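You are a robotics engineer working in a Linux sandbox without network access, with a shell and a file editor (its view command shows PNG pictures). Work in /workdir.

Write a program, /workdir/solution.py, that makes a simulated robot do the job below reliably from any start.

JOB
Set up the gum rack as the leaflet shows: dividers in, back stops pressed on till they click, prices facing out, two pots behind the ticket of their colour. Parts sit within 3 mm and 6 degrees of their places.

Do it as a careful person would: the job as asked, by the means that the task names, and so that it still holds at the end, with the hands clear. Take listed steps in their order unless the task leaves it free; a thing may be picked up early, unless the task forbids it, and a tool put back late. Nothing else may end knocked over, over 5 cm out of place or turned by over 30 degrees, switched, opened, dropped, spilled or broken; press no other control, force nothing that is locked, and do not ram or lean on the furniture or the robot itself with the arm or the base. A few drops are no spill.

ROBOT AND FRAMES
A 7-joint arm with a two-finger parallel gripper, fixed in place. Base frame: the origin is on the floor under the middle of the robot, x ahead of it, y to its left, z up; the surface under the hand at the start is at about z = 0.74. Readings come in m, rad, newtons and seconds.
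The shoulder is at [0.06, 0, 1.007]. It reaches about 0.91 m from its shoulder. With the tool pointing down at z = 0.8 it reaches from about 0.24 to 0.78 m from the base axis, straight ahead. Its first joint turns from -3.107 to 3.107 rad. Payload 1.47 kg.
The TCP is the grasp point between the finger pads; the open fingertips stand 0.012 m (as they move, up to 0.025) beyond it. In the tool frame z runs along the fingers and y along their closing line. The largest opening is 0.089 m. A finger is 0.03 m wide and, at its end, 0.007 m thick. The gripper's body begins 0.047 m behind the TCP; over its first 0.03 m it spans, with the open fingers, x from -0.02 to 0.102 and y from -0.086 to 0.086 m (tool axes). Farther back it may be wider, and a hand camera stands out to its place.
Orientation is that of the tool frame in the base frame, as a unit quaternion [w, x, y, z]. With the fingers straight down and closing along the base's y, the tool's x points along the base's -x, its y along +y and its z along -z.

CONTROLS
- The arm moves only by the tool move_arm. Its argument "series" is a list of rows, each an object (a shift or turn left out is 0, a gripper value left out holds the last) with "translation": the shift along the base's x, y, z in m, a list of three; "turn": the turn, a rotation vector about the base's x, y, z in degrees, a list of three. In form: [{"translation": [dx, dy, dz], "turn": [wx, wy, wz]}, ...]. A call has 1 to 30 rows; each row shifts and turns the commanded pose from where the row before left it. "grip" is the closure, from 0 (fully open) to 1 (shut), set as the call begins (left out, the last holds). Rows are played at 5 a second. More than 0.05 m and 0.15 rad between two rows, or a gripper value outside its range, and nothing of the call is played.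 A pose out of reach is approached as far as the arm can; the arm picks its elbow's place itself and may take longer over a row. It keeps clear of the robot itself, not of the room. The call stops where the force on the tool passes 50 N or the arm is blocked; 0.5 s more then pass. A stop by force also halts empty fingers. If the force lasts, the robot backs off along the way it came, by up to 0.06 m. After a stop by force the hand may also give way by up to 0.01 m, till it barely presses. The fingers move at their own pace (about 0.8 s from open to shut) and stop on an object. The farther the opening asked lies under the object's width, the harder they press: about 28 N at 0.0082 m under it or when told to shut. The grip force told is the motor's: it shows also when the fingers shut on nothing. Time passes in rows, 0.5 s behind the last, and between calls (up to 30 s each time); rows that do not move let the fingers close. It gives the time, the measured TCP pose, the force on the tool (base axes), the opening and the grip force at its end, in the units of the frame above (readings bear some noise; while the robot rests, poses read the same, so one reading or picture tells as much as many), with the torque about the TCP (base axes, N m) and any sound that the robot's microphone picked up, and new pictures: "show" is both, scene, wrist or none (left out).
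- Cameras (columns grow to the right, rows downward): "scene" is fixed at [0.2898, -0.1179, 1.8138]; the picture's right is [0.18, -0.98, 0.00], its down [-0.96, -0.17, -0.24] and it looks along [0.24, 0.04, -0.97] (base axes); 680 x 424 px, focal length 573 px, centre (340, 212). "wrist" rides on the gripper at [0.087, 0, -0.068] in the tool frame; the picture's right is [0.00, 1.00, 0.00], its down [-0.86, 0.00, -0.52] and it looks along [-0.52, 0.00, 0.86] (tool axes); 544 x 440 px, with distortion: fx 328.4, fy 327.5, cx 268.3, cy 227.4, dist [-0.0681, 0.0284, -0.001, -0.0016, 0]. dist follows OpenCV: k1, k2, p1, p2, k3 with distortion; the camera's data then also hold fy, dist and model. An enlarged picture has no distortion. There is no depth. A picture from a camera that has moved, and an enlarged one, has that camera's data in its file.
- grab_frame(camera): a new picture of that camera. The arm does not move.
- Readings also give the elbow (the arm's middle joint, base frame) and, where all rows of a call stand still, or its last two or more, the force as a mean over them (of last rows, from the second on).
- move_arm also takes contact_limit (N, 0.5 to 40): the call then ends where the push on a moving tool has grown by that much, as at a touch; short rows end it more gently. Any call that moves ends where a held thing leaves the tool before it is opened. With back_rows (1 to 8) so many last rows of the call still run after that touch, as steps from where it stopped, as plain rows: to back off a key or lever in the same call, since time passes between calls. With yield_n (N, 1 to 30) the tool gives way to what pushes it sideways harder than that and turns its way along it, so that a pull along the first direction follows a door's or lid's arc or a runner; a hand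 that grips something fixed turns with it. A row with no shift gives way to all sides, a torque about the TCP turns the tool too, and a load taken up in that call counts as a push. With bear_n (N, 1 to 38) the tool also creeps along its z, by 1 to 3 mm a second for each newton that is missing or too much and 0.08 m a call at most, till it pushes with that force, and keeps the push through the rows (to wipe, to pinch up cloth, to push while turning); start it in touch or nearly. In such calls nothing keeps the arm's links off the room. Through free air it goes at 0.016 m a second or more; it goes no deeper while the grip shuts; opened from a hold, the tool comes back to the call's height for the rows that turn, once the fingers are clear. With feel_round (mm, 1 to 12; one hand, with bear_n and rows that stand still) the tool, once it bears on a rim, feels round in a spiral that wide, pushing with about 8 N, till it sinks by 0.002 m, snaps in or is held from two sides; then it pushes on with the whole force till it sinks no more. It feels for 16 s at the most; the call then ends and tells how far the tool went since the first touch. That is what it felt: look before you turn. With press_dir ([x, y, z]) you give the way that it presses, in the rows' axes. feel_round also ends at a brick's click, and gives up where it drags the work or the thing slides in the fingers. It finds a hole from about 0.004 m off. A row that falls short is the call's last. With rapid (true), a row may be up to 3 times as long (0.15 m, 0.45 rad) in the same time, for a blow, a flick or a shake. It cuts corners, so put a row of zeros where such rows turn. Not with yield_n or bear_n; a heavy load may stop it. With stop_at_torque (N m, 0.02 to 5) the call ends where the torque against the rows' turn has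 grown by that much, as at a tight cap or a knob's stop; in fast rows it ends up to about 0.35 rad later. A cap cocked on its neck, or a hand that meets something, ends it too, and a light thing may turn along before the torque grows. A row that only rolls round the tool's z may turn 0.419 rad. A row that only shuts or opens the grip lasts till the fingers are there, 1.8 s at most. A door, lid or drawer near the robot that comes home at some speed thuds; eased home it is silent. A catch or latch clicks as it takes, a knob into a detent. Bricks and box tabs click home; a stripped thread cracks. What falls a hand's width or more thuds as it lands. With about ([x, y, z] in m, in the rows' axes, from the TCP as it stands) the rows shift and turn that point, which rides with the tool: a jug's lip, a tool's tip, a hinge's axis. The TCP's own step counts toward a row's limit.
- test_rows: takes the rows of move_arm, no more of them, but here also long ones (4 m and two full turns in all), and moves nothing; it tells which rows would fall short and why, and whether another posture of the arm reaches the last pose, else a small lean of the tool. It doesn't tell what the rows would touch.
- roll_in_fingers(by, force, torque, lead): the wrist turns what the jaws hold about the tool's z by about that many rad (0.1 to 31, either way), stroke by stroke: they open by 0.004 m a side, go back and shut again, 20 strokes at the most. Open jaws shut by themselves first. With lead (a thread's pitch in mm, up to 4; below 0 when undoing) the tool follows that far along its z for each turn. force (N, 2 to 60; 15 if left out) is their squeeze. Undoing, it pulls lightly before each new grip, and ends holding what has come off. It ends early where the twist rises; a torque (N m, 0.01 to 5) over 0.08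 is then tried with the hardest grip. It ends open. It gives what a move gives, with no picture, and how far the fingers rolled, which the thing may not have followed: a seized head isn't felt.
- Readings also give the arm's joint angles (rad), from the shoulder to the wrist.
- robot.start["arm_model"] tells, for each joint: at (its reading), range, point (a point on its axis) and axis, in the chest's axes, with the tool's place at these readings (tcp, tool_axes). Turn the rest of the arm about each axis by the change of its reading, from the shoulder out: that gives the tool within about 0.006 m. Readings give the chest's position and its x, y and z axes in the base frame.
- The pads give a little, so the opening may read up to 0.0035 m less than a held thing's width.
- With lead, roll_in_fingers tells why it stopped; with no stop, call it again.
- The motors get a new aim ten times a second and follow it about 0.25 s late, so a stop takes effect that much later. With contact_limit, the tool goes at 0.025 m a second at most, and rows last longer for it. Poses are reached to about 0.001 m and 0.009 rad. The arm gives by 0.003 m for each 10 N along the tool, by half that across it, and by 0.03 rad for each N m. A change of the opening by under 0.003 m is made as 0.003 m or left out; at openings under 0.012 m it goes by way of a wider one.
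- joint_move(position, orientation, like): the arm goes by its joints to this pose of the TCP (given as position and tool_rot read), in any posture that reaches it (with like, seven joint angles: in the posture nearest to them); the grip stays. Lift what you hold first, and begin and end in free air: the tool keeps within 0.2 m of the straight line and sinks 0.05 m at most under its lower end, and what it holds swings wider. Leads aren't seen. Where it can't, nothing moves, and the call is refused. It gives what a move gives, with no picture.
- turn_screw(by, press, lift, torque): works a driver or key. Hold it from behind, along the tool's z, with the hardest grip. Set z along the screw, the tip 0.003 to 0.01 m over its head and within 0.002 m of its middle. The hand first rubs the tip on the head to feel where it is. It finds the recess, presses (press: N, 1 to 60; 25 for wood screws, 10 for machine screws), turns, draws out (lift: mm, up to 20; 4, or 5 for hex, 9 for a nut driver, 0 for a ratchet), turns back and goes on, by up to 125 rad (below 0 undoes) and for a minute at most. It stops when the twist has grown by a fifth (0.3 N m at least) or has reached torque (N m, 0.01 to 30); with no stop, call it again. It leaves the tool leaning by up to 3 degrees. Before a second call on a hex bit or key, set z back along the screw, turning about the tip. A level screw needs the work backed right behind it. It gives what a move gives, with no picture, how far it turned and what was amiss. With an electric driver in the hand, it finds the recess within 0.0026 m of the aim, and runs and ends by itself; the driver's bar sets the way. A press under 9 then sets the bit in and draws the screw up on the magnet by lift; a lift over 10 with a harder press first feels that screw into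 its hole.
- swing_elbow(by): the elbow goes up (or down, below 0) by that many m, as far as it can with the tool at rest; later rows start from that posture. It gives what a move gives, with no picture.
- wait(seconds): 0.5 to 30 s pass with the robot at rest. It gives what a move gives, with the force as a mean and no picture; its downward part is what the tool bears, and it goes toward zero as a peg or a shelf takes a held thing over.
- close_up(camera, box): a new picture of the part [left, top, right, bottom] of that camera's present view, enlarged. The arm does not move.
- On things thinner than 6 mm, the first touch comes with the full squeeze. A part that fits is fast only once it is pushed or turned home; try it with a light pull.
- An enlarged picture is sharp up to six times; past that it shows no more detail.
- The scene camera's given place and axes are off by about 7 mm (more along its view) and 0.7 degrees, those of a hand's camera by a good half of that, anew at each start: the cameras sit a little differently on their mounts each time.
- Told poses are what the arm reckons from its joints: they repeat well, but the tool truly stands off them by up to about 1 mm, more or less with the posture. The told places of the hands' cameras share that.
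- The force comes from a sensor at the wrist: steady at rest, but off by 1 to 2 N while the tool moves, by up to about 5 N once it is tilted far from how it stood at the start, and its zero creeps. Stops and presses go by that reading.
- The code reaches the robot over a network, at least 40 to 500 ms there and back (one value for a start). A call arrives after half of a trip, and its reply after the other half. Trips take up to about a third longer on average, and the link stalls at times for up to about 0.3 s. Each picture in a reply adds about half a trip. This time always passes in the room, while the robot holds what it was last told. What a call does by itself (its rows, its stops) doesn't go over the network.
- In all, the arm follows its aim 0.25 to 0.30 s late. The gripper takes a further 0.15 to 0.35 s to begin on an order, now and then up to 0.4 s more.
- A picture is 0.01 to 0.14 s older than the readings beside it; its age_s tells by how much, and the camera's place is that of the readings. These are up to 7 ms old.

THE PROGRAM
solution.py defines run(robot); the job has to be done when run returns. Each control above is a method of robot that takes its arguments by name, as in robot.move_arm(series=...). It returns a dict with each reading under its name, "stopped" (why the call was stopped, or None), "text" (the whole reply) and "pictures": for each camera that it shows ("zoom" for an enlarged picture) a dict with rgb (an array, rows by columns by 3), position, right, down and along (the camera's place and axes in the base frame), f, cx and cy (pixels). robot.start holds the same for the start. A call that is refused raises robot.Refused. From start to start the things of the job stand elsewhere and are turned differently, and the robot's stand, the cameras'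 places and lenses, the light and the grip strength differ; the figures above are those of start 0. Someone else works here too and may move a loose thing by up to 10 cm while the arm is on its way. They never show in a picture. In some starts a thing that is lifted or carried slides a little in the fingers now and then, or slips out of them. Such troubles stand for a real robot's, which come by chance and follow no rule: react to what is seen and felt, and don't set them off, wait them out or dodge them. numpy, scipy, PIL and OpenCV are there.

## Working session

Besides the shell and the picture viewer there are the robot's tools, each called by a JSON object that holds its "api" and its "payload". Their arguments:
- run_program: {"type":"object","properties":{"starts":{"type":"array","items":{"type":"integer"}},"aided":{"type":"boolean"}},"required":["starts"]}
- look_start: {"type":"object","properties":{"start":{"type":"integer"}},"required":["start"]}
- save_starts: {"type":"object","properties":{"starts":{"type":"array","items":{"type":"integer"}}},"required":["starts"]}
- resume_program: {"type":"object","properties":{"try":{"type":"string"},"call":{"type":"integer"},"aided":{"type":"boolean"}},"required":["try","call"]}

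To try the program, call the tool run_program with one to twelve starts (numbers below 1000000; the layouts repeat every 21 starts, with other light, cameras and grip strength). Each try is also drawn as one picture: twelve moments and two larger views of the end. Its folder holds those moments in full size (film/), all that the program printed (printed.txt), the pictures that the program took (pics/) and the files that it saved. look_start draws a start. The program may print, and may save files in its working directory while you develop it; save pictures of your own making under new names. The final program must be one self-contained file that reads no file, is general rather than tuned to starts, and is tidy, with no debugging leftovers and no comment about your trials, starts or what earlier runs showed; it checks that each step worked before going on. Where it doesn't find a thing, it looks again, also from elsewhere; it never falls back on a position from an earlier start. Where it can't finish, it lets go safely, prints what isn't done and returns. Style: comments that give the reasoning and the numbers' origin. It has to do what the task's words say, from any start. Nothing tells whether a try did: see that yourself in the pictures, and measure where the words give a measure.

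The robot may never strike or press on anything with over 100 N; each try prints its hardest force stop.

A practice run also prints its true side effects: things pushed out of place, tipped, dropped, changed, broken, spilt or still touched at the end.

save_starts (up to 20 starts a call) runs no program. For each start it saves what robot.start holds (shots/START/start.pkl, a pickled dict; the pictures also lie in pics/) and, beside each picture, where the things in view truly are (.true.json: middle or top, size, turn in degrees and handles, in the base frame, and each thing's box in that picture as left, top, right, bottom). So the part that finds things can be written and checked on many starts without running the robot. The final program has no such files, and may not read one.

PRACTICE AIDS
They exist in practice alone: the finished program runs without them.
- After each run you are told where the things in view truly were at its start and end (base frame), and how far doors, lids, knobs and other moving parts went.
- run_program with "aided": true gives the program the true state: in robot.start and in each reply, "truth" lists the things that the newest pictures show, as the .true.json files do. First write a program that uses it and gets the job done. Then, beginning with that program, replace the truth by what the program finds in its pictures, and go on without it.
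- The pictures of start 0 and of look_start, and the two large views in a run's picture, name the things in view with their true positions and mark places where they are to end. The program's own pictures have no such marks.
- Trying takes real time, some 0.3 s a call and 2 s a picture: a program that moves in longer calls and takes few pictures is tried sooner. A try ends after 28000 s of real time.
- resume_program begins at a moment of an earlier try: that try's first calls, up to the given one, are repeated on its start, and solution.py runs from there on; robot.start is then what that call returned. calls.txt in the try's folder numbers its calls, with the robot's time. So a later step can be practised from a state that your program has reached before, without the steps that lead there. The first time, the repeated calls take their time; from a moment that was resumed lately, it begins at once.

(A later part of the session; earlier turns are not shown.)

```bash
mkdir -p /workdir/dev && cd /workdir && cat > dev/base.py <<'EOF'
import numpy as np, cv2, pickle
from scipy.spatial.transform import Rotation as Rot
def quat_R(q):
    return Rot.from_quat([q[1],q[2],q[3],q[0]]).as_matrix()
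def down_R(yaw_deg, pitch=0.0):
    R0=np.diag([-1.0,1.0,-1.0])
    return Rot.from_euler('z',yaw_deg,degrees=True).as_matrix()@R0@Rot.from_euler('y',pitch,degrees=True).as_matrix()
class Arm:
    def __init__(s,robot):
        s.r=robot; s.last=robot.start
        s.p=np.array(robot.start['position']); s.R=quat_R(robot.start['tool_rot'])
    def go(s,p,R=None,step=0.045,**kw):
        p=np.array(p,float); R=s.R if R is None else R
        d=p-s.p; w=Rot.from_matrix(R@s.R.T).as_rotvec()
        n=max(1,int(np.ceil(max(np.linalg.norm(d)/step,np.linalg.norm(w)/0.14))))
        rows=[{'translation':(d/n).tolist(),'turn':np.degrees(w/n).tolist()}]*n
        while rows:
            s.last=s.r.move_arm(series=rows[:30],**kw); rows=rows[30:]
            if s.last['stopped']: print('STOPPED',s.last['stopped']); break
        s.p=p; s.R=R
        print('go',np.round(p,4),'->',s.last['position'],s.last['joint angles'],s.last['time'])
        return s.last
EOF
cat dev/base.py > solution.py; cat >> solution.py <<'EOF'
def run(robot):
    a=Arm(robot); S={}
    def shot(name,cam='wrist',box=None):
        r=robot.grab_frame(camera=cam) if box is None else robot.close_up(camera=cam,box=box)
        print(name,{k:v for k,v in r.items() if k not in('pictures','truth')}.keys(), list(r['pictures']))
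        pic=list(r['pictures'].values())[0]
        S[name]=dict(pic=pic,pos=a.last['position'],rot=a.last['tool_rot'])
        print(pic['rgb'].shape,pic['f'],pic['cx'],pic['cy'],r['text'])
        cv2.imwrite('my_'+name+'.png',pic['rgb'][:,:,::-1])
    shot('leaf_scene','scene',[250,0,490,180])
    a.go([0.55,0.0,1.0],down_R(0,-25))
    shot('leaf0')
    a.go([0.60,0.0,0.98],down_R(0,25))
    shot('leaf1')
    a.go([0.5,0.02,0.92],down_R(0,0))
    shot('deck0')
    shot('deck1',box=[136,110,408,330])
    a.go([0.57,0.22,0.90],down_R(0,0))
    shot('div0')
    a.go([0.58,0.375,0.88],down_R(0,0))
    shot('tick0')
    a.go([0.48,0.52,0.88],down_R(0,0))
    shot('stop0')
    pickle.dump(S,open('S.pkl','wb'))
EOF
```

```text
(no output)
```

{"api": "run_program", "payload": {"starts": [3], "aided": true}}

```text
start 3: the program ran to its end; ended at 16 s after 14 calls; force stops 0; side effects: none; picture: runs/003_start3/film.png
truly, at the start (base frame, m): lane deck middle [0.536, 0.022, 0.752], turned 171.0 degrees; lane divider middle [0.611, 0.273, 0.772], turned -87.0 degrees; lane divider middle [0.613, 0.239, 0.772], turned -87.0 degrees; lane divider middle [0.615, 0.205, 0.772], turned -87.0 degrees; lane divider middle [0.616, 0.171, 0.772], turned -87.0 degrees; mint price ticket middle [0.637, 0.374, 0.774], turned -94.0 degrees; mint gum pot middle [0.641, -0.403, 0.78], turned -22.0 degrees; mint gum pot middle [0.482, -0.14, 0.78], turned -34.0 degrees; peach price ticket middle [0.685, 0.371, 0.774], turned -94.0 degrees; peach gum pot middle [0.682, -0.184, 0.78], turned 2.0 degrees; peach gum pot middle [0.411, -0.269, 0.78], turned -33.0 degrees; blueberry price ticket middle [0.589, 0.377, 0.774], turned -94.0 degrees; blueberry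 gum pot middle [0.674, -0.305, 0.78], turned 53.0 degrees; blueberry gum pot middle [0.576, -0.224, 0.78], turned 32.0 degrees; back stop middle [0.496, 0.528, 0.771], turned -98.0 degrees; back stop middle [0.705, 0.492, 0.771], turned -103.0 degrees
truly, at the end (base frame, m): lane deck middle [0.536, 0.022, 0.752], turned 171.0 degrees; lane divider middle [0.611, 0.273, 0.772], turned -87.0 degrees; lane divider middle [0.613, 0.239, 0.772], turned -87.0 degrees; lane divider middle [0.615, 0.205, 0.772], turned -87.0 degrees; lane divider middle [0.616, 0.171, 0.772], turned -87.0 degrees; mint price ticket middle [0.637, 0.374, 0.774], turned -94.0 degrees; mint gum pot middle [0.641, -0.403, 0.78], turned -22.0 degrees; mint gum pot middle [0.482, -0.14, 0.78], turned -34.0 degrees; peach price ticket middle [0.685, 0.371, 0.774], turned -94.0 degrees; peach gum pot middle [0.682, -0.184, 0.78], turned 2.0 degrees; peach gum pot middle [0.411, -0.269, 0.78], turned -33.0 degrees; blueberry price ticket middle [0.589, 0.377, 0.774], turned -94.0 degrees; blueberry gum pot middle [0.674, -0.305, 0.78], turned 53.0 degrees; blueberry gum pot middle [0.576, -0.224, 0.78], turned 32.0 degrees; back stop middle [0.496, 0.528, 0.771], turned -98.0 degrees; back stop middle [0.705, 0.492, 0.771], turned -103.0 degrees
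leaf_scene dict_keys(['stopped', 'text', '2.36 times; it has an f, cx and cy of its own']) ['zoom']
(424, 680, 3) 1305.0 269.3 499.4 2.36 times; it has an f, cx and cy of its own
go [0.55 0.   1.  ] -> [0.5503, -0.0016, 1.0003] [-0.555, -0.267, 0.532, 2.346, 0.248, 0.599, 2.958] 3.8
leaf0 dict_keys(['stopped', 'text', 'taken']) ['wrist']
(440, 544, 3) 328.4 268.3 227.4 taken
go [0.6  0.   0.98] -> [0.5999, -0.001, 0.9804] [-2.69, -0.853, 2.217, 0.977, 0.522, 1.983, 2.843] 7.6
leaf1 dict_keys(['stopped', 'text', 'taken']) ['wrist']
(440, 544, 3) 328.4 268.3 227.4 taken
go [0.5  0.02 0.92] -> [0.4996, 0.0191, 0.9206] [-1.518, -0.504, 1.433, 2.199, 0.569, 1.093, 2.751] 9.7
deck0 dict_keys(['stopped', 'text', 'taken']) ['wrist']
(440, 544, 3) 328.4 268.3 227.4 taken
deck1 dict_keys(['stopped', 'text', '1.96 times; it has an f, cx and cy of its own']) ['zoom']
(442, 544, 3) 644.6 263.7 235.4 1.96 times; it has an f, cx and cy of its own
go [0.57 0.22 0.9 ] -> [0.5704, 0.2192, 0.9002] [-1.758, -0.78, 1.866, 1.735, 0.785, 1.25, 3.053] 12.1
div0 dict_keys(['stopped', 'text', 'taken']) ['wrist']
(440, 544, 3) 328.4 268.3 227.4 taken
go [0.58  0.375 0.88 ] -> [0.5763, 0.3212, 0.8867] [-1.773, -1.543, 1.265, 1.447, 1.581, 1.874, 3.063] 13.9
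tick0 dict_keys(['stopped', 'text', 'taken']) ['wrist']
(440, 544, 3) 328.4 268.3 227.4 taken
go [0.48 0.52 0.88] -> [0.5756, 0.3217, 0.8869] [-1.77, -1.541, 1.267, 1.45, 1.581, 1.873, 3.056] 15.2
stop0 dict_keys(['stopped', 'text', 'taken']) ['wrist']
(440, 544, 3) 328.4 268.3 227.4 taken
```

```bash
cd /workdir/runs/003_start3; ls -R . | head -60; cat calls.txt; python3 -c "
from PIL import Image
import glob
fs=['leaf0','leaf1','deck0','deck1','div0','tick0']
W=Image.new('RGB',(544*3,442*2))
for i,f in enumerate(fs):
    W.paste(Image.open(glob.glob(f'**/my_{f}.png',recursive=True)[0]),((i%3)*544,(i//3)*442))
W.save('/tmp/m.png')
Image.open(glob.glob(f'**/my_leaf_scene.png',recursive=True)[0]).resize((1360,848),Image.LANCZOS).save('/tmp/l.png')
"
```

```text
.:
S.pkl
calls.txt
film
film.png
my_deck0.png
my_deck1.png
my_div0.png
my_leaf0.png
my_leaf1.png
my_leaf_scene.png
my_stop0.png
my_tick0.png
pics
printed.txt
solution.py

./film:
00_0s.png
01_0s.png
02_8s.png
03_8s.png
04_8s.png
05_8s.png
06_14s.png
07_14s.png
08_14s.png
09_14s.png
10_16s.png
11_16s.png

./pics:
000_scene.json
000_scene.png
000_wrist.json
000_wrist.png
001_zoom.json
001_zoom.png
003_wrist.json
003_wrist.png
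006_wrist.json
006_wrist.png
008_wrist.json
008_wrist.png
009_zoom.json
009_zoom.png
011_wrist.json
011_wrist.png
014_wrist.json
014_wrist.png
016_wrist.json
016_wrist.png
1 0.1 s close_up
2 3.8 s move_arm
3 4.0 s grab_frame
4 7.6 s move_arm
5 7.8 s grab_frame
6 9.7 s move_arm
7 9.9 s grab_frame
8 10.2 s close_up
9 12.1 s move_arm
10 12.3 s grab_frame
11 13.9 s move_arm
12 14.2 s grab_frame
13 15.2 s move_arm
14 15.4 s grab_frame
```

View /tmp/m.png

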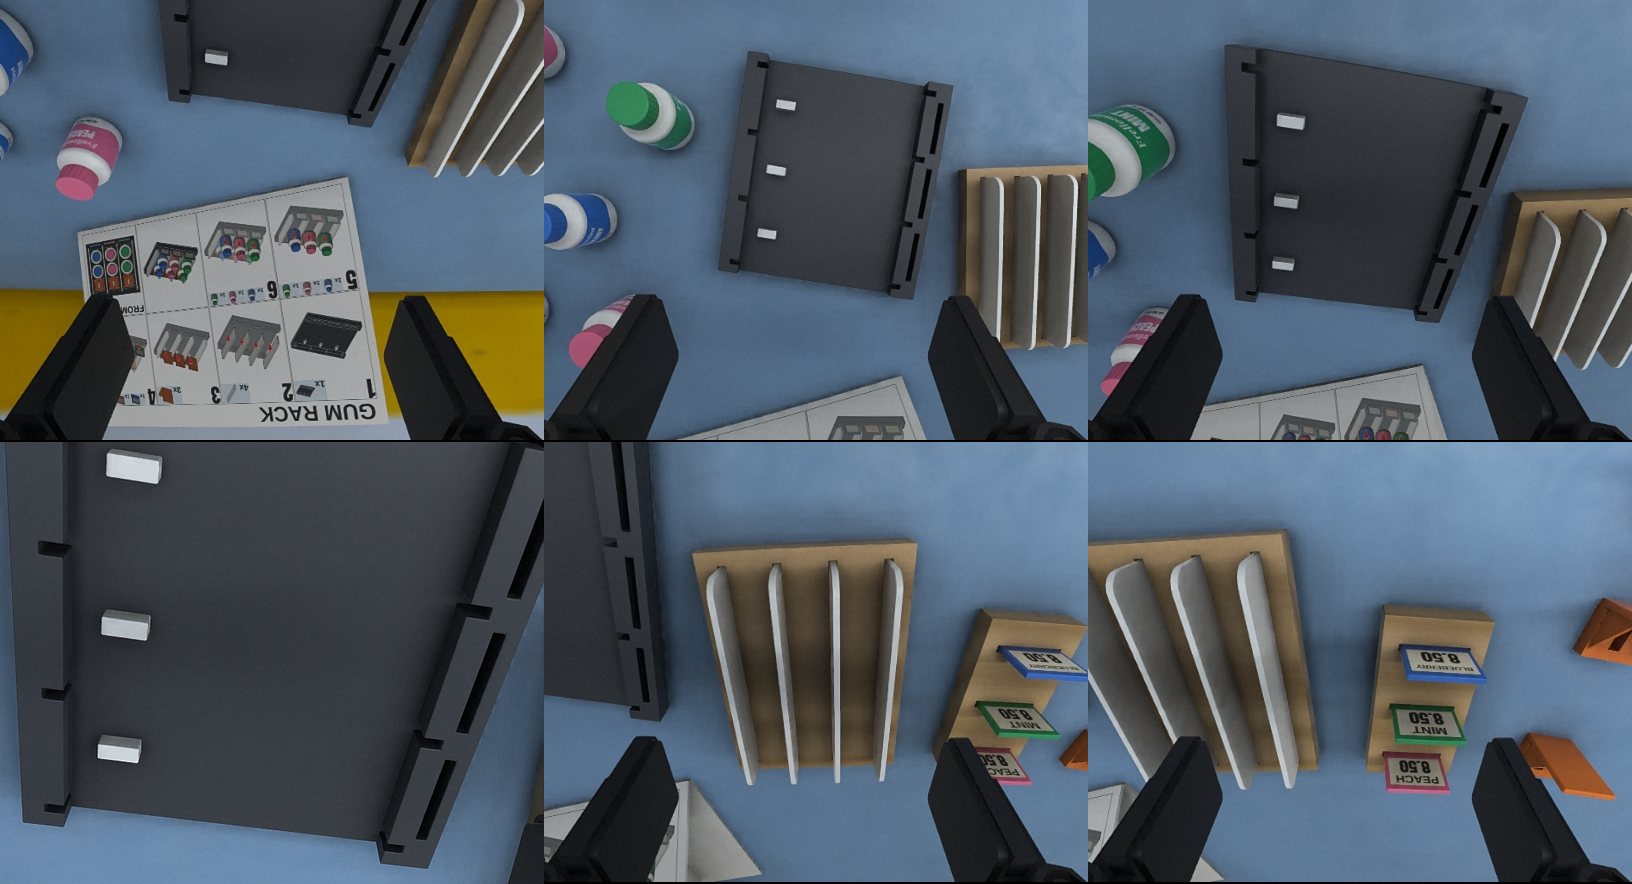

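View /tmp/l.png

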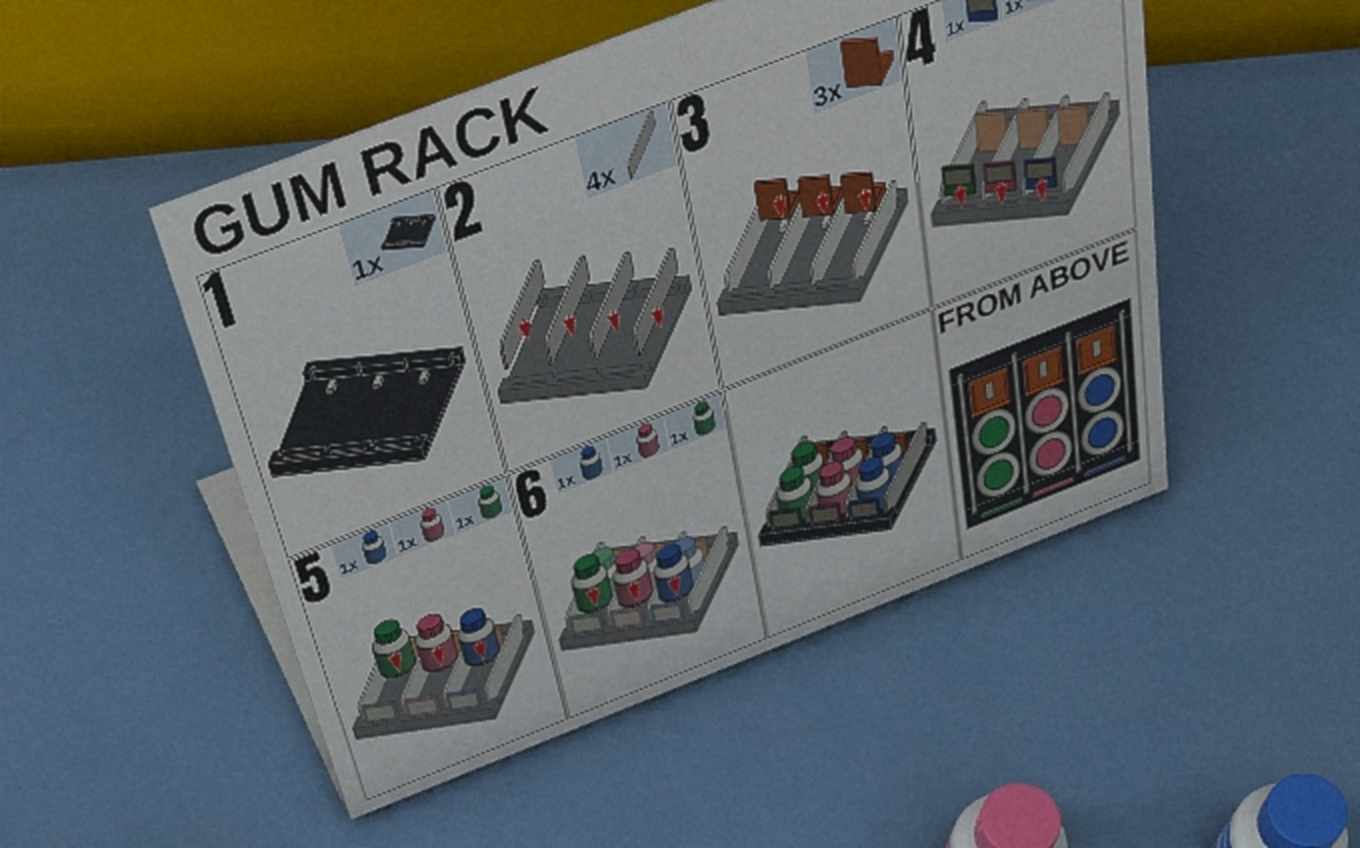

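View /workdir/runs/003_start3/film.png

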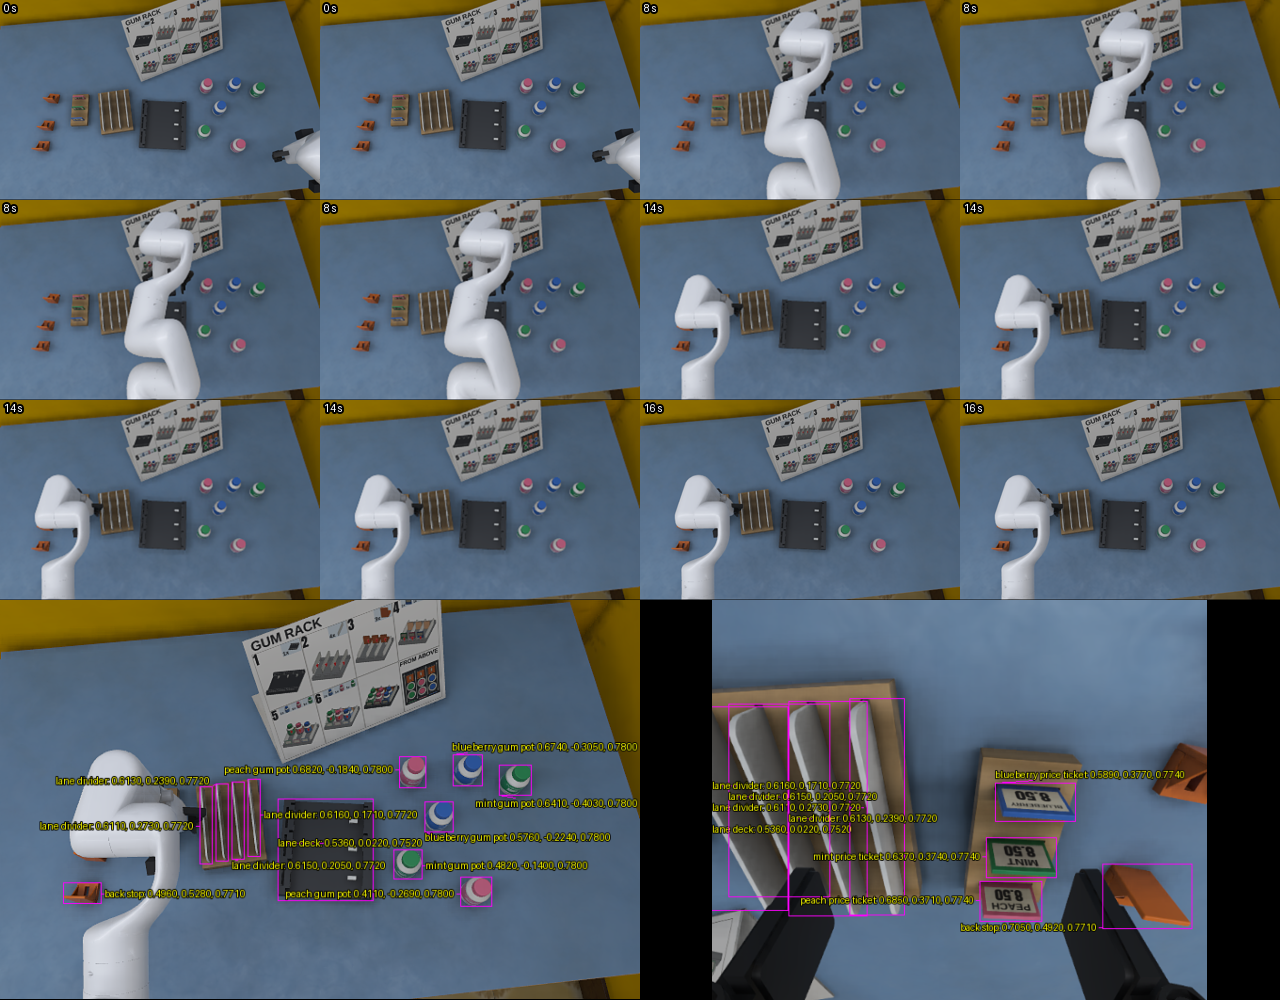

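```bash
cd /workdir && cat > dev/base.py <<'EOF'
import numpy as np, cv2, pickle
from scipy.spatial.transform import Rotation as Rot
def quat_R(q):
    return Rot.from_quat([q[1],q[2],q[3],q[0]]).as_matrix()
def R_quat(R):
    q=Rot.from_matrix(R).as_quat(); return [q[3],q[0],q[1],q[2]]
def wrap(a): return (a+np.pi)%(2*np.pi)-np.pi
def down_R(h, pitch=0.0):
    return Rot.from_euler('z',h).as_matrix()@np.diag([1.0,-1.0,-1.0])@Rot.from_euler('y',pitch).as_matrix()
class Arm:
    def __init__(s,robot):
        s.r=robot; s.last=robot.start; s.m=robot.start['arm_model']; s.chest=np.array(robot.start['chest position'])
    @property
    def p(s): return np.array(s.last['position'])
    @property
    def R(s): return quat_R(s.last['tool_rot'])
    @property
    def q(s): return np.array(s.last['joint angles'])
    def fk(s,q):
        m=s.m; R=np.eye(3); t=np.zeros(3); ax=[];pt=[]
        for i in range(7):
            a=np.array(m['axis'][i]); a=a/np.linalg.norm(a); c=np.array(m['point'][i])
            ax.append(R@a); pt.append(R@c+t)
            E=Rot.from_rotvec(a*(q[i]-m['at'][i])).as_matrix()
            t=R@(c-E@c)+t; R=R@E
        p=R@np.array(m['tcp'])+t
        J=np.array([np.r_[np.cross(a,p-c),a] for a,c in zip(ax,pt)]).T
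        return p+s.chest,R@np.array(m['tool_axes']).T,J
    def ik(s,p,R):
        az=np.arctan2(p[1],p[0]-0.06); h=np.arctan2(R[1,1],R[0,1])+np.pi/2
        q=np.array([az,0.2,0,1.6,0,1.3,wrap(az-h)])
        for _ in range(100):
            pp,RR,J=s.fk(q); e=np.r_[p-pp,Rot.from_matrix(R@RR.T).as_rotvec()]
            J[:,2]=0
            dq=J.T@np.linalg.solve(J@J.T+1e-4*np.eye(6),e); q+=dq*min(1,0.3/max(1e-9,np.abs(dq).max()))
            if np.linalg.norm(e)<1e-4: break
        return q,np.linalg.norm(e)
    def jump(s,p,R):
        q,e=s.ik(np.array(p),R)
        t=s.last['time']
        s.last=s.r.joint_move(position=list(p),orientation=R_quat(R),like=q.tolist())
        print('jump',np.round(p,4),np.round(q,3),round(e,4),'->',s.last['position'],s.last['joint angles'],round(s.last['time']-t,1))
    def go(s,p,R=None,step=0.045,**kw):
        p=np.array(p,float); R=s.R if R is None else R
        d=p-s.p; w=Rot.from_matrix(R@s.R.T).as_rotvec()
        n=max(1,int(np.ceil(max(np.linalg.norm(d)/step,np.linalg.norm(w)/0.14))))
        rows=[{'translation':(d/n).tolist(),'turn':np.degrees(w/n).tolist()}]*n+[{'translation':[0,0,0]}]*2
        while rows:
            s.last=s.r.move_arm(series=rows[:30],**kw); rows=rows[30:]
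            if s.last['stopped']: print('STOPPED',s.last['stopped']); break
        print('go',np.round(p,4),'err',np.round((s.p-p)*1e3,1),np.round(Rot.from_matrix(R@s.R.T).as_rotvec(),4),s.last['joint angles'],s.last['time'])
        return s.last
CAM=np.array([0.087,0,-0.068]); ALONG=np.array([-0.515,0,0.857])
def view_pose(target,h,dist,pitch=0.0):
    R=down_R(h,pitch)
    return np.array(target)-R@(CAM+dist*ALONG),R
EOF
cat dev/base.py > solution.py; cat >> solution.py <<'EOF'
def run(robot):
    a=Arm(robot); S={}
    def shot(name,cam='wrist',box=None):
        r=robot.grab_frame(camera=cam) if box is None else robot.close_up(camera=cam,box=box)
        pic=list(r['pictures'].values())[0]
        S[name]=dict(pic=pic,pos=a.last['position'],rot=a.last['tool_rot'])
        cv2.imwrite('my_'+name+'.png',pic['rgb'][:,:,::-1])
    def zoom(name,k,cx=268,cy=227):
        shot(name,box=[cx-272/k,cy-220/k,cx+272/k,cy+220/k])
    D=np.radians
    a.jump([0.5,0.0,1.05],down_R(0))
    # deck
    for i,h in enumerate([0,81,-99]):
        p,R=view_pose([0.536,0.022,0.76],D(h),0.28,D(20))
        a.jump(p+[0,0,0.05],R); a.go(p,R); shot(f'deck{i}')
        for j,(cx,cy) in enumerate([(200,160),(340,160),(200,280),(340,280)]): zoom(f'deck{i}_{j}',3,cx,cy)
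    # back stop
    for i,h in enumerate([-8,40,82,130,172,-53,-98]):
        p,R=view_pose([0.496,0.528,0.765],D(h),0.2,0)
        a.jump(p+[0,0,0.05],R); a.go(p,R); zoom(f'stop{i}',2.7)
    p,R=view_pose([0.496,0.528,0.765],D(82),0.2,D(31)); a.go(p,R); zoom('stop7',2.7)
    for i,h in enumerate([0,-90,90]):
        p,R=view_pose([0.637,0.374,0.775],D(h),0.22,0)
        a.jump(p+[0,0,0.05],R); a.go(p,R); zoom(f'tick{i}',1.8)
    for i,h in enumerate([0,93]):
        p,R=view_pose([0.613,0.22,0.775],D(h),0.25,0)
        a.jump(p+[0,0,0.05],R); a.go(p,R); zoom(f'div{i}',1.7)
    p,R=view_pose([0.482,-0.14,0.78],D(90),0.25,0)
    a.jump(p+[0,0,0.05],R); a.go(p,R); zoom(f'pot0',2.5)
    for g in [0,0.5,0.75,1]:
        r=robot.move_arm(series=[{}]*3,grip=g); print(g,r['text']); shot(f'grip{g}')
    print(r.keys())
    pickle.dump(S,open('S.pkl','wb'))
EOF
```

```text
(no output)
```

{"api": "run_program", "payload": {"starts": [3]}}

```text
start 3: the program crashed; ended at 61 s after 46 calls; force stops 0; side effects: none; picture: runs/004_start3/film.png
truly, at the start (base frame, m): lane deck middle [0.536, 0.022, 0.752], turned 171.0 degrees; lane divider middle [0.611, 0.273, 0.772], turned -87.0 degrees; lane divider middle [0.613, 0.239, 0.772], turned -87.0 degrees; lane divider middle [0.615, 0.205, 0.772], turned -87.0 degrees; lane divider middle [0.616, 0.171, 0.772], turned -87.0 degrees; mint price ticket middle [0.637, 0.374, 0.774], turned -94.0 degrees; mint gum pot middle [0.641, -0.403, 0.78], turned -22.0 degrees; mint gum pot middle [0.482, -0.14, 0.78], turned -34.0 degrees; peach price ticket middle [0.685, 0.371, 0.774], turned -94.0 degrees; peach gum pot middle [0.682, -0.184, 0.78], turned 2.0 degrees; peach gum pot middle [0.411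, -0.269, 0.78], turned -33.0 degrees; blueberry price ticket middle [0.589, 0.377, 0.774], turned -94.0 degrees; blueberry gum pot middle [0.674, -0.305, 0.78], turned 53.0 degrees; blueberry gum pot middle [0.576, -0.224, 0.78], turned 32.0 degrees; back stop middle [0.496, 0.528, 0.771], turned -98.0 degrees; back stop middle [0.705, 0.492, 0.771], turned -103.0 degrees
truly, at the end (base frame, m): lane deck middle [0.536, 0.022, 0.752], turned 171.0 degrees; lane divider middle [0.611, 0.273, 0.772], turned -87.0 degrees; lane divider middle [0.613, 0.239, 0.772], turned -87.0 degrees; lane divider middle [0.615, 0.205, 0.772], turned -87.0 degrees; lane divider middle [0.616, 0.171, 0.772], turned -87.0 degrees; mint price ticket middle [0.637, 0.374, 0.774], turned -94.0 degrees; mint gum pot middle [0.641, -0.403, 0.78], turned -22.0 degrees; mint gum pot middle [0.482, -0.14, 0.78], turned -34.0 degrees; peach price ticket middle [0.685, 0.371, 0.774], turned -94.0 degrees; peach gum pot middle [0.682, -0.184, 0.78], turned 2.0 degrees; peach gum pot middle [0.411, -0.269, 0.78], turned -33.0 degrees; blueberry price ticket middle [0.589, 0.377, 0.774], turned -94.0 degrees; blueberry gum pot middle [0.674, -0.305, 0.78], turned 53.0 degrees; blueberry gum pot middle [0.576, -0.224, 0.78], turned 32.0 degrees; back stop middle [0.496, 0.528, 0.771], turned -98.0 degrees; back stop middle [0.705, 0.492, 0.771], turned -103.0 degrees
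84] err [-0.5 -0.2  0.7] [-0.0019 -0.0007  0.0002] [0.857, 0.979, 0.044, 0.846, -0.037, 1.314, 0.192] 32.1
jump [0.4982 0.5438 0.9184] [ 0.892  0.989  0.     0.687  0.     1.466 -0.539] 0.0001 -> [0.4976, 0.5441, 0.9183] [0.86, 0.984, 0.087, 0.698, -0.073, 1.459, -0.513] 2.1
go [0.4982 0.5438 0.8684] err [ 0.9 -0.3  0.2] [0.0002 0.0028 0.0033] [0.88, 0.972, 0.024, 0.86, -0.021, 1.309, -0.529] 35.8
jump [0.4857 0.5403 0.9184] [ 0.903  0.892  0.     0.858  0.     1.391 -1.366] 0.0 -> [0.486, 0.5404, 0.9185] [0.904, 0.885, 0.0, 0.871, 0.0, 1.381, -1.367] 2.3
go [0.4857 0.5403 0.8684] err [-0.2 -0.2  0.3] [0.0071 0.0011 0.0028] [0.902, 0.906, 0.003, 0.974, -0.009, 1.265, -1.36] 39.6
jump [0.4802 0.5302 0.9184] [ 0.901  0.816  0.     0.989  0.     1.336 -2.102] 0.0 -> [0.4798, 0.5307, 0.9185] [0.89, 0.819, 0.024, 0.984, -0.023, 1.339, -2.089] 2.2
go [0.4802 0.5302 0.8684] err [ 0.3 -0.4 -0.7] [-0.0043 -0.0037 -0.0016] [0.876, 0.836, 0.037, 1.101, -0.024, 1.204, -2.093] 43.3
jump [0.5056 0.5152 0.9184] [0.858 0.845 0.    0.939 0.    1.357 1.782] 0.0001 -> [0.5057, 0.5151, 0.9184] [0.88, 0.845, -0.044, 0.942, 0.033, 1.356, 1.766] 5.6
go [0.5056 0.5152 0.8684] err [ 0.3 -0.  -0. ] [0.0027 0.0009 0.0041] [0.883, 0.866, -0.045, 1.047, 0.035, 1.232, 1.773] 50.5
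jump [0.4938 0.5122 0.9184] [0.868 0.785 0.    1.042 0.    1.315 2.578] 0.0 -> [0.4937, 0.5125, 0.9177] [0.876, 0.784, -0.01, 1.047, 0.007, 1.309, 2.578] 2.1
go [0.4938 0.5122 0.8684] err [-0.1 -0.4  1.1] [-0.0002 -0.0028 -0.0024] [0.874, 0.808, -0.01, 1.141, 0.012, 1.194, 2.569] 54.2
go [0.4905 0.4888 0.8619] err [1.  0.2 0.9] [0.0032 0.003  0.0023] [-0.037, 0.757, 0.922, 1.85, -0.513, 0.407, -0.386] 60.3
Traceback (most recent call last):
  File "solution.py", line 80, in run
    a.jump(p+[0,0,0.05],R); a.go(p,R); zoom(f'tick{i}',1.8)
    ~~~~~~^^^^^^^^^^^^^^^^
  File "solution.py", line 41, in jump
    s.last=s.r.joint_move(position=list(p),orientation=R_quat(R),like=q.tolist())
           ~~~~~~~~~~~~~~^^^^^^^^^^^^^^^^^^^^^^^^^^^^^^^^^^^^^^^^^^^^^^^^^^^^^^^^
Refused: it found no way there; nothing moved
```

```bash
cd /workdir; cat > dev/mont.py <<'EOF'
import sys
from PIL import Image, ImageDraw
def mont(files,cols,out='/tmp/m.png',scale=1.0,gamma=1.0):
    ims=[Image.open(f).convert('RGB') for f in files]
    ims=[i.resize((int(i.width*scale),int(i.height*scale)),Image.LANCZOS).point(lambda v:255*(v/255)**gamma) for i in ims]
    w=max(i.width for i in ims);h=max(i.height for i in ims)
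    W=Image.new('RGB',(w*cols,h*((len(ims)+cols-1)//cols)))
    for k,i in enumerate(ims):
        ImageDraw.Draw(i).text((3,3),files[k].split('/')[-1],fill=(255,255,0))
        W.paste(i,((k%cols)*w,(k//cols)*h))
    W.save(out)
if __name__=='__main__':
    mont(sys.argv[5:],int(sys.argv[1]),sys.argv[2],float(sys.argv[3]),float(sys.argv[4]))
EOF
head -12 runs/004_start3/printed.txt; R=runs/004_start3; python3 dev/mont.py 4 /tmp/m.png 0.9 0.8 $R/my_stop?.png;  python3 dev/mont.py 3 /tmp/l.png 1 0.6 $R/my_deck1*.png $R/my_deck2.png
```

```text
jump [0.5  0.   1.05] [-0.    -0.134  0.     1.948  0.     1.327 -0.   ] 0.0 -> [0.4999, 0.0007, 1.0502] [-0.061, -0.133, 0.059, 1.946, 0.007, 1.33, -0.005] 3.4
jump [0.5309 0.022  0.9912] [ 0.052 -0.241  0.     2.343 -0.028  0.691  0.071] 0.0 -> [0.5305, 0.0222, 0.9914] [0.037, -0.239, 0.016, 2.34, -0.021, 0.698, 0.065] 1.6
go [0.5309 0.022  0.9412] err [ 0.4 -0.1 -0.2] [ 0.0003  0.0029 -0.002 ] [0.033, -0.171, 0.017, 2.433, -0.028, 0.527, 0.072] 6.6
jump [0.5352 0.017  0.9912] [-0.118 -0.014  0.     2.02   0.384  1.15  -1.693] 0.0001 -> [0.535, 0.0171, 0.9909] [0.077, -0.014, -0.192, 2.021, 0.38, 1.148, -1.689] 4.7
go [0.5352 0.017  0.9412] err [0.1 0.  0.5] [ 0.0009 -0.002   0.0008] [0.077, 0.035, -0.187, 2.108, 0.419, 1.025, -1.747] 12.8
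jump [0.5368 0.027  0.9912] [ 0.209  0.099  0.     1.861 -0.335  1.325  2.043] 0.0 -> [0.5372, 0.0272, 0.992] [0.34, 0.103, -0.138, 1.857, -0.323, 1.326, 2.032] 6.9
go [0.5368 0.027  0.9412] err [-0.5 -0.3 -0.7] [ 0.0004  0.     -0.0018] [0.333, 0.14, -0.138, 1.96, -0.333, 1.189, 2.07] 21.2
jump [0.5118 0.5258 0.9184] [0.861 0.936 0.    0.78  0.    1.425 1.   ] 0.0 -> [0.5122, 0.5248, 0.9184] [0.853, 0.937, 0.014, 0.778, -0.01, 1.428, 1.004] 4.9
go [0.5118 0.5258 0.8684] err [-0.4  1.4  0.2] [ 0.0019 -0.0021  0.0026] [0.855, 0.942, 0.014, 0.911, -0.01, 1.29, 1.009] 28.4
jump [0.5083 0.5383 0.9184] [0.876 1.015 0.    0.64  0.    1.486 0.178] 0.0 -> [0.5083, 0.5383, 0.9176] [0.862, 1.005, 0.042, 0.661, -0.035, 1.473, 0.187] 2.2
go [0.5083 0.5383 0.8684] err [-0.5 -0.2  0.7] [-0.0019 -0.0007  0.0002] [0.857, 0.979, 0.044, 0.846, -0.037, 1.314, 0.192] 32.1
jump [0.4982 0.5438 0.9184] [ 0.892  0.989  0.     0.687  0.     1.466 -0.539] 0.0001 -> [0.4976, 0.5441, 0.9183] [0.86, 0.984, 0.087, 0.698, -0.073, 1.459, -0.513] 2.1
```

View /tmp/m.png

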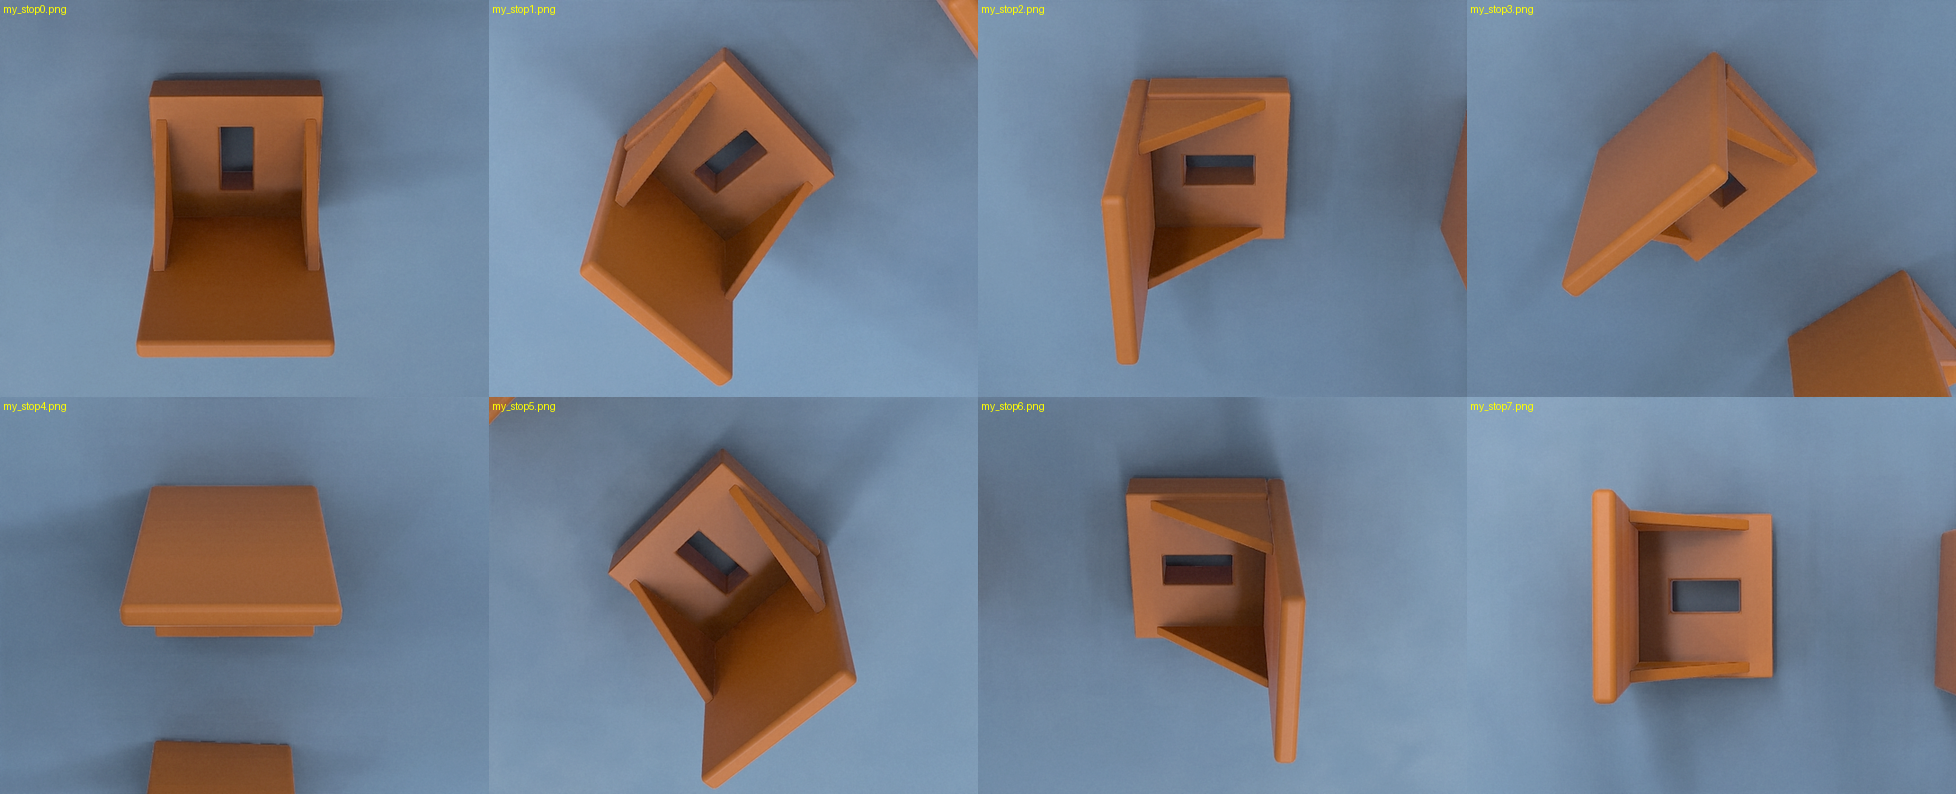

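View /tmp/l.png

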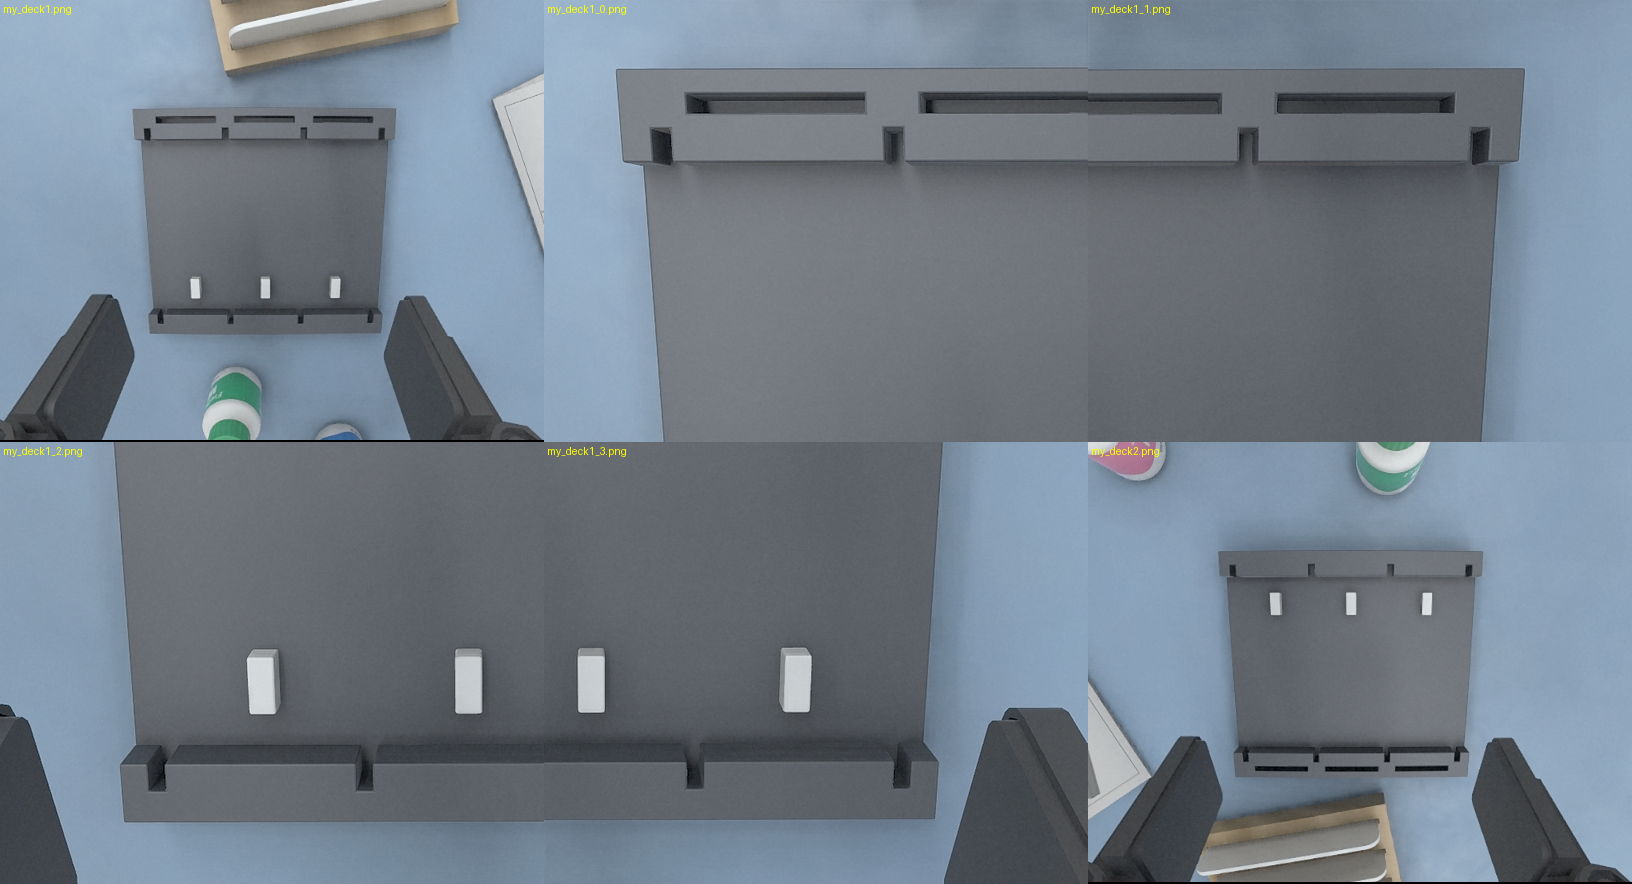

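```bash
cd /workdir && cat >> dev/base.py <<'EOF'
def transit(a,p,h,pitch=0.0):
    p=np.array(p,float); p0=a.p; R0=a.R
    az0=np.arctan2(p0[1],p0[0]-.06); az1=np.arctan2(p[1],p[0]-.06)
    h0=np.arctan2(R0[1,1],R0[0,1])+np.pi/2
    j0=a.q[6]+wrap(az0-h0-a.q[6]); j1=wrap(az1-h)
    dh=(az1-j1)-(az0-j0)
    T0=Rot.from_matrix(down_R(h0).T@R0).as_rotvec(); T1=np.array([0,pitch,0])
    n=int(np.ceil(max(np.linalg.norm(p-p0)/0.04,(abs(dh)+np.linalg.norm(T1-T0))/0.14,1)))
    rows=[];Rp=R0
    for i in range(1,n+1):
        t=i/n; R=down_R(h0+dh*t)@Rot.from_rotvec(T0+(T1-T0)*t).as_matrix()
        rows.append({'translation':((p-p0)/n).tolist(),'turn':np.degrees(Rot.from_matrix(R@Rp.T).as_rotvec()).tolist()}); Rp=R
    rows+=[{}]
    while rows:
        a.last=a.r.move_arm(series=rows[:30]); rows=rows[30:]
        if a.last['stopped']: print('STOPPED',a.last['stopped']); break
    print('tr',np.round(p,3),'err',np.round((a.p-p)*1e3,1),np.round(Rot.from_matrix(down_R(h,pitch)@a.R.T).as_rotvec(),4),a.last['joint angles'],a.last['time'])
EOF
cat dev/base.py > solution.py; cat >> solution.py <<'EOF'
def run(robot):
    a=Arm(robot); S={}
    def shot(name,cam='wrist',box=None):
        r=robot.grab_frame(camera=cam) if box is None else robot.close_up(camera=cam,box=box)
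        pic=list(r['pictures'].values())[0]
        S[name]=dict(pic=pic,pos=a.last['position'],rot=a.last['tool_rot'])
        cv2.imwrite('my_'+name+'.png',pic['rgb'][:,:,::-1])
        pickle.dump(S,open('S.pkl','wb'))
    def zoom(name,k,cx=268,cy=227):
        shot(name,box=[cx-272/k,cy-220/k,cx+272/k,cy+220/k])
    def view(t,h,d,pitch=0):
        p,R=view_pose(t,D(h),d,D(pitch)); transit(a,p,D(h),D(pitch))
    D=np.radians
    transit(a,[0.5,0.0,1.05],0)
    for i,h in enumerate([0,81,-99,150]):
        view([0.536,0.022,0.76],h,0.28,10); shot(f'deck{i}'); zoom(f'deck{i}z',1.7)
    for i,h in enumerate([0,-90,90,176]):
        view([0.637,0.374,0.775],h,0.22); zoom(f'tick{i}',1.8)
    view([0.589,0.377,0.775],176,0.2,-20); zoom(f'tick4',4)
    for i,h in enumerate([93,3]):
        view([0.613,0.22,0.775],h,0.25); zoom(f'div{i}',1.5)
    view([0.613,0.22,0.775],93,0.25,-20); zoom(f'div2',1.5)
    view([0.482,-0.14,0.78],60,0.25); zoom(f'pot0',3)
    view([0.482,-0.14,0.78],146,0.25,-15); zoom(f'pot1',3)
    view([0.81,-0.15,0.80],160,0.3,-25); shot('leaf0'); zoom('leaf1',2.5)
    view([0.85,-0.0,0.85],160,0.4,-25); shot('leaf2')
    transit(a,[0.5,0.0,0.95],0)
    for g in [0,0.5,0.75,1]:
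        r=robot.move_arm(series=[{}]*3,grip=g); print(g,r['gripper_width'],r['position'],r['time']); shot(f'grip{g}')
    print(r['text'],r.keys())
    a.last=r
    tgt=np.array([0.5,0,0.95])
    for k in range(3):
        tgt=tgt+[0.02,0.03,-0.02]
        for i in range(5): a.go(tgt,down_R(0))
    for d in [[0.0002,0,0],[0.0002,0,0],[-0.0002,0,0],[0,0.0003,0],[0,0.0003,0],[0,-0.0003,0],[0,-0.0003,0],[0,0,-0.002],[0,0,-0.002],[0,0,-0.002],[0,0,0.002],[0,0,0],[0,0,0]]:
        r=robot.move_arm(series=[{'translation':d},{},{}]); print(d,r['position'],r['tool_rot'],r['contact_force'])
EOF
```

```text
(no output)
```

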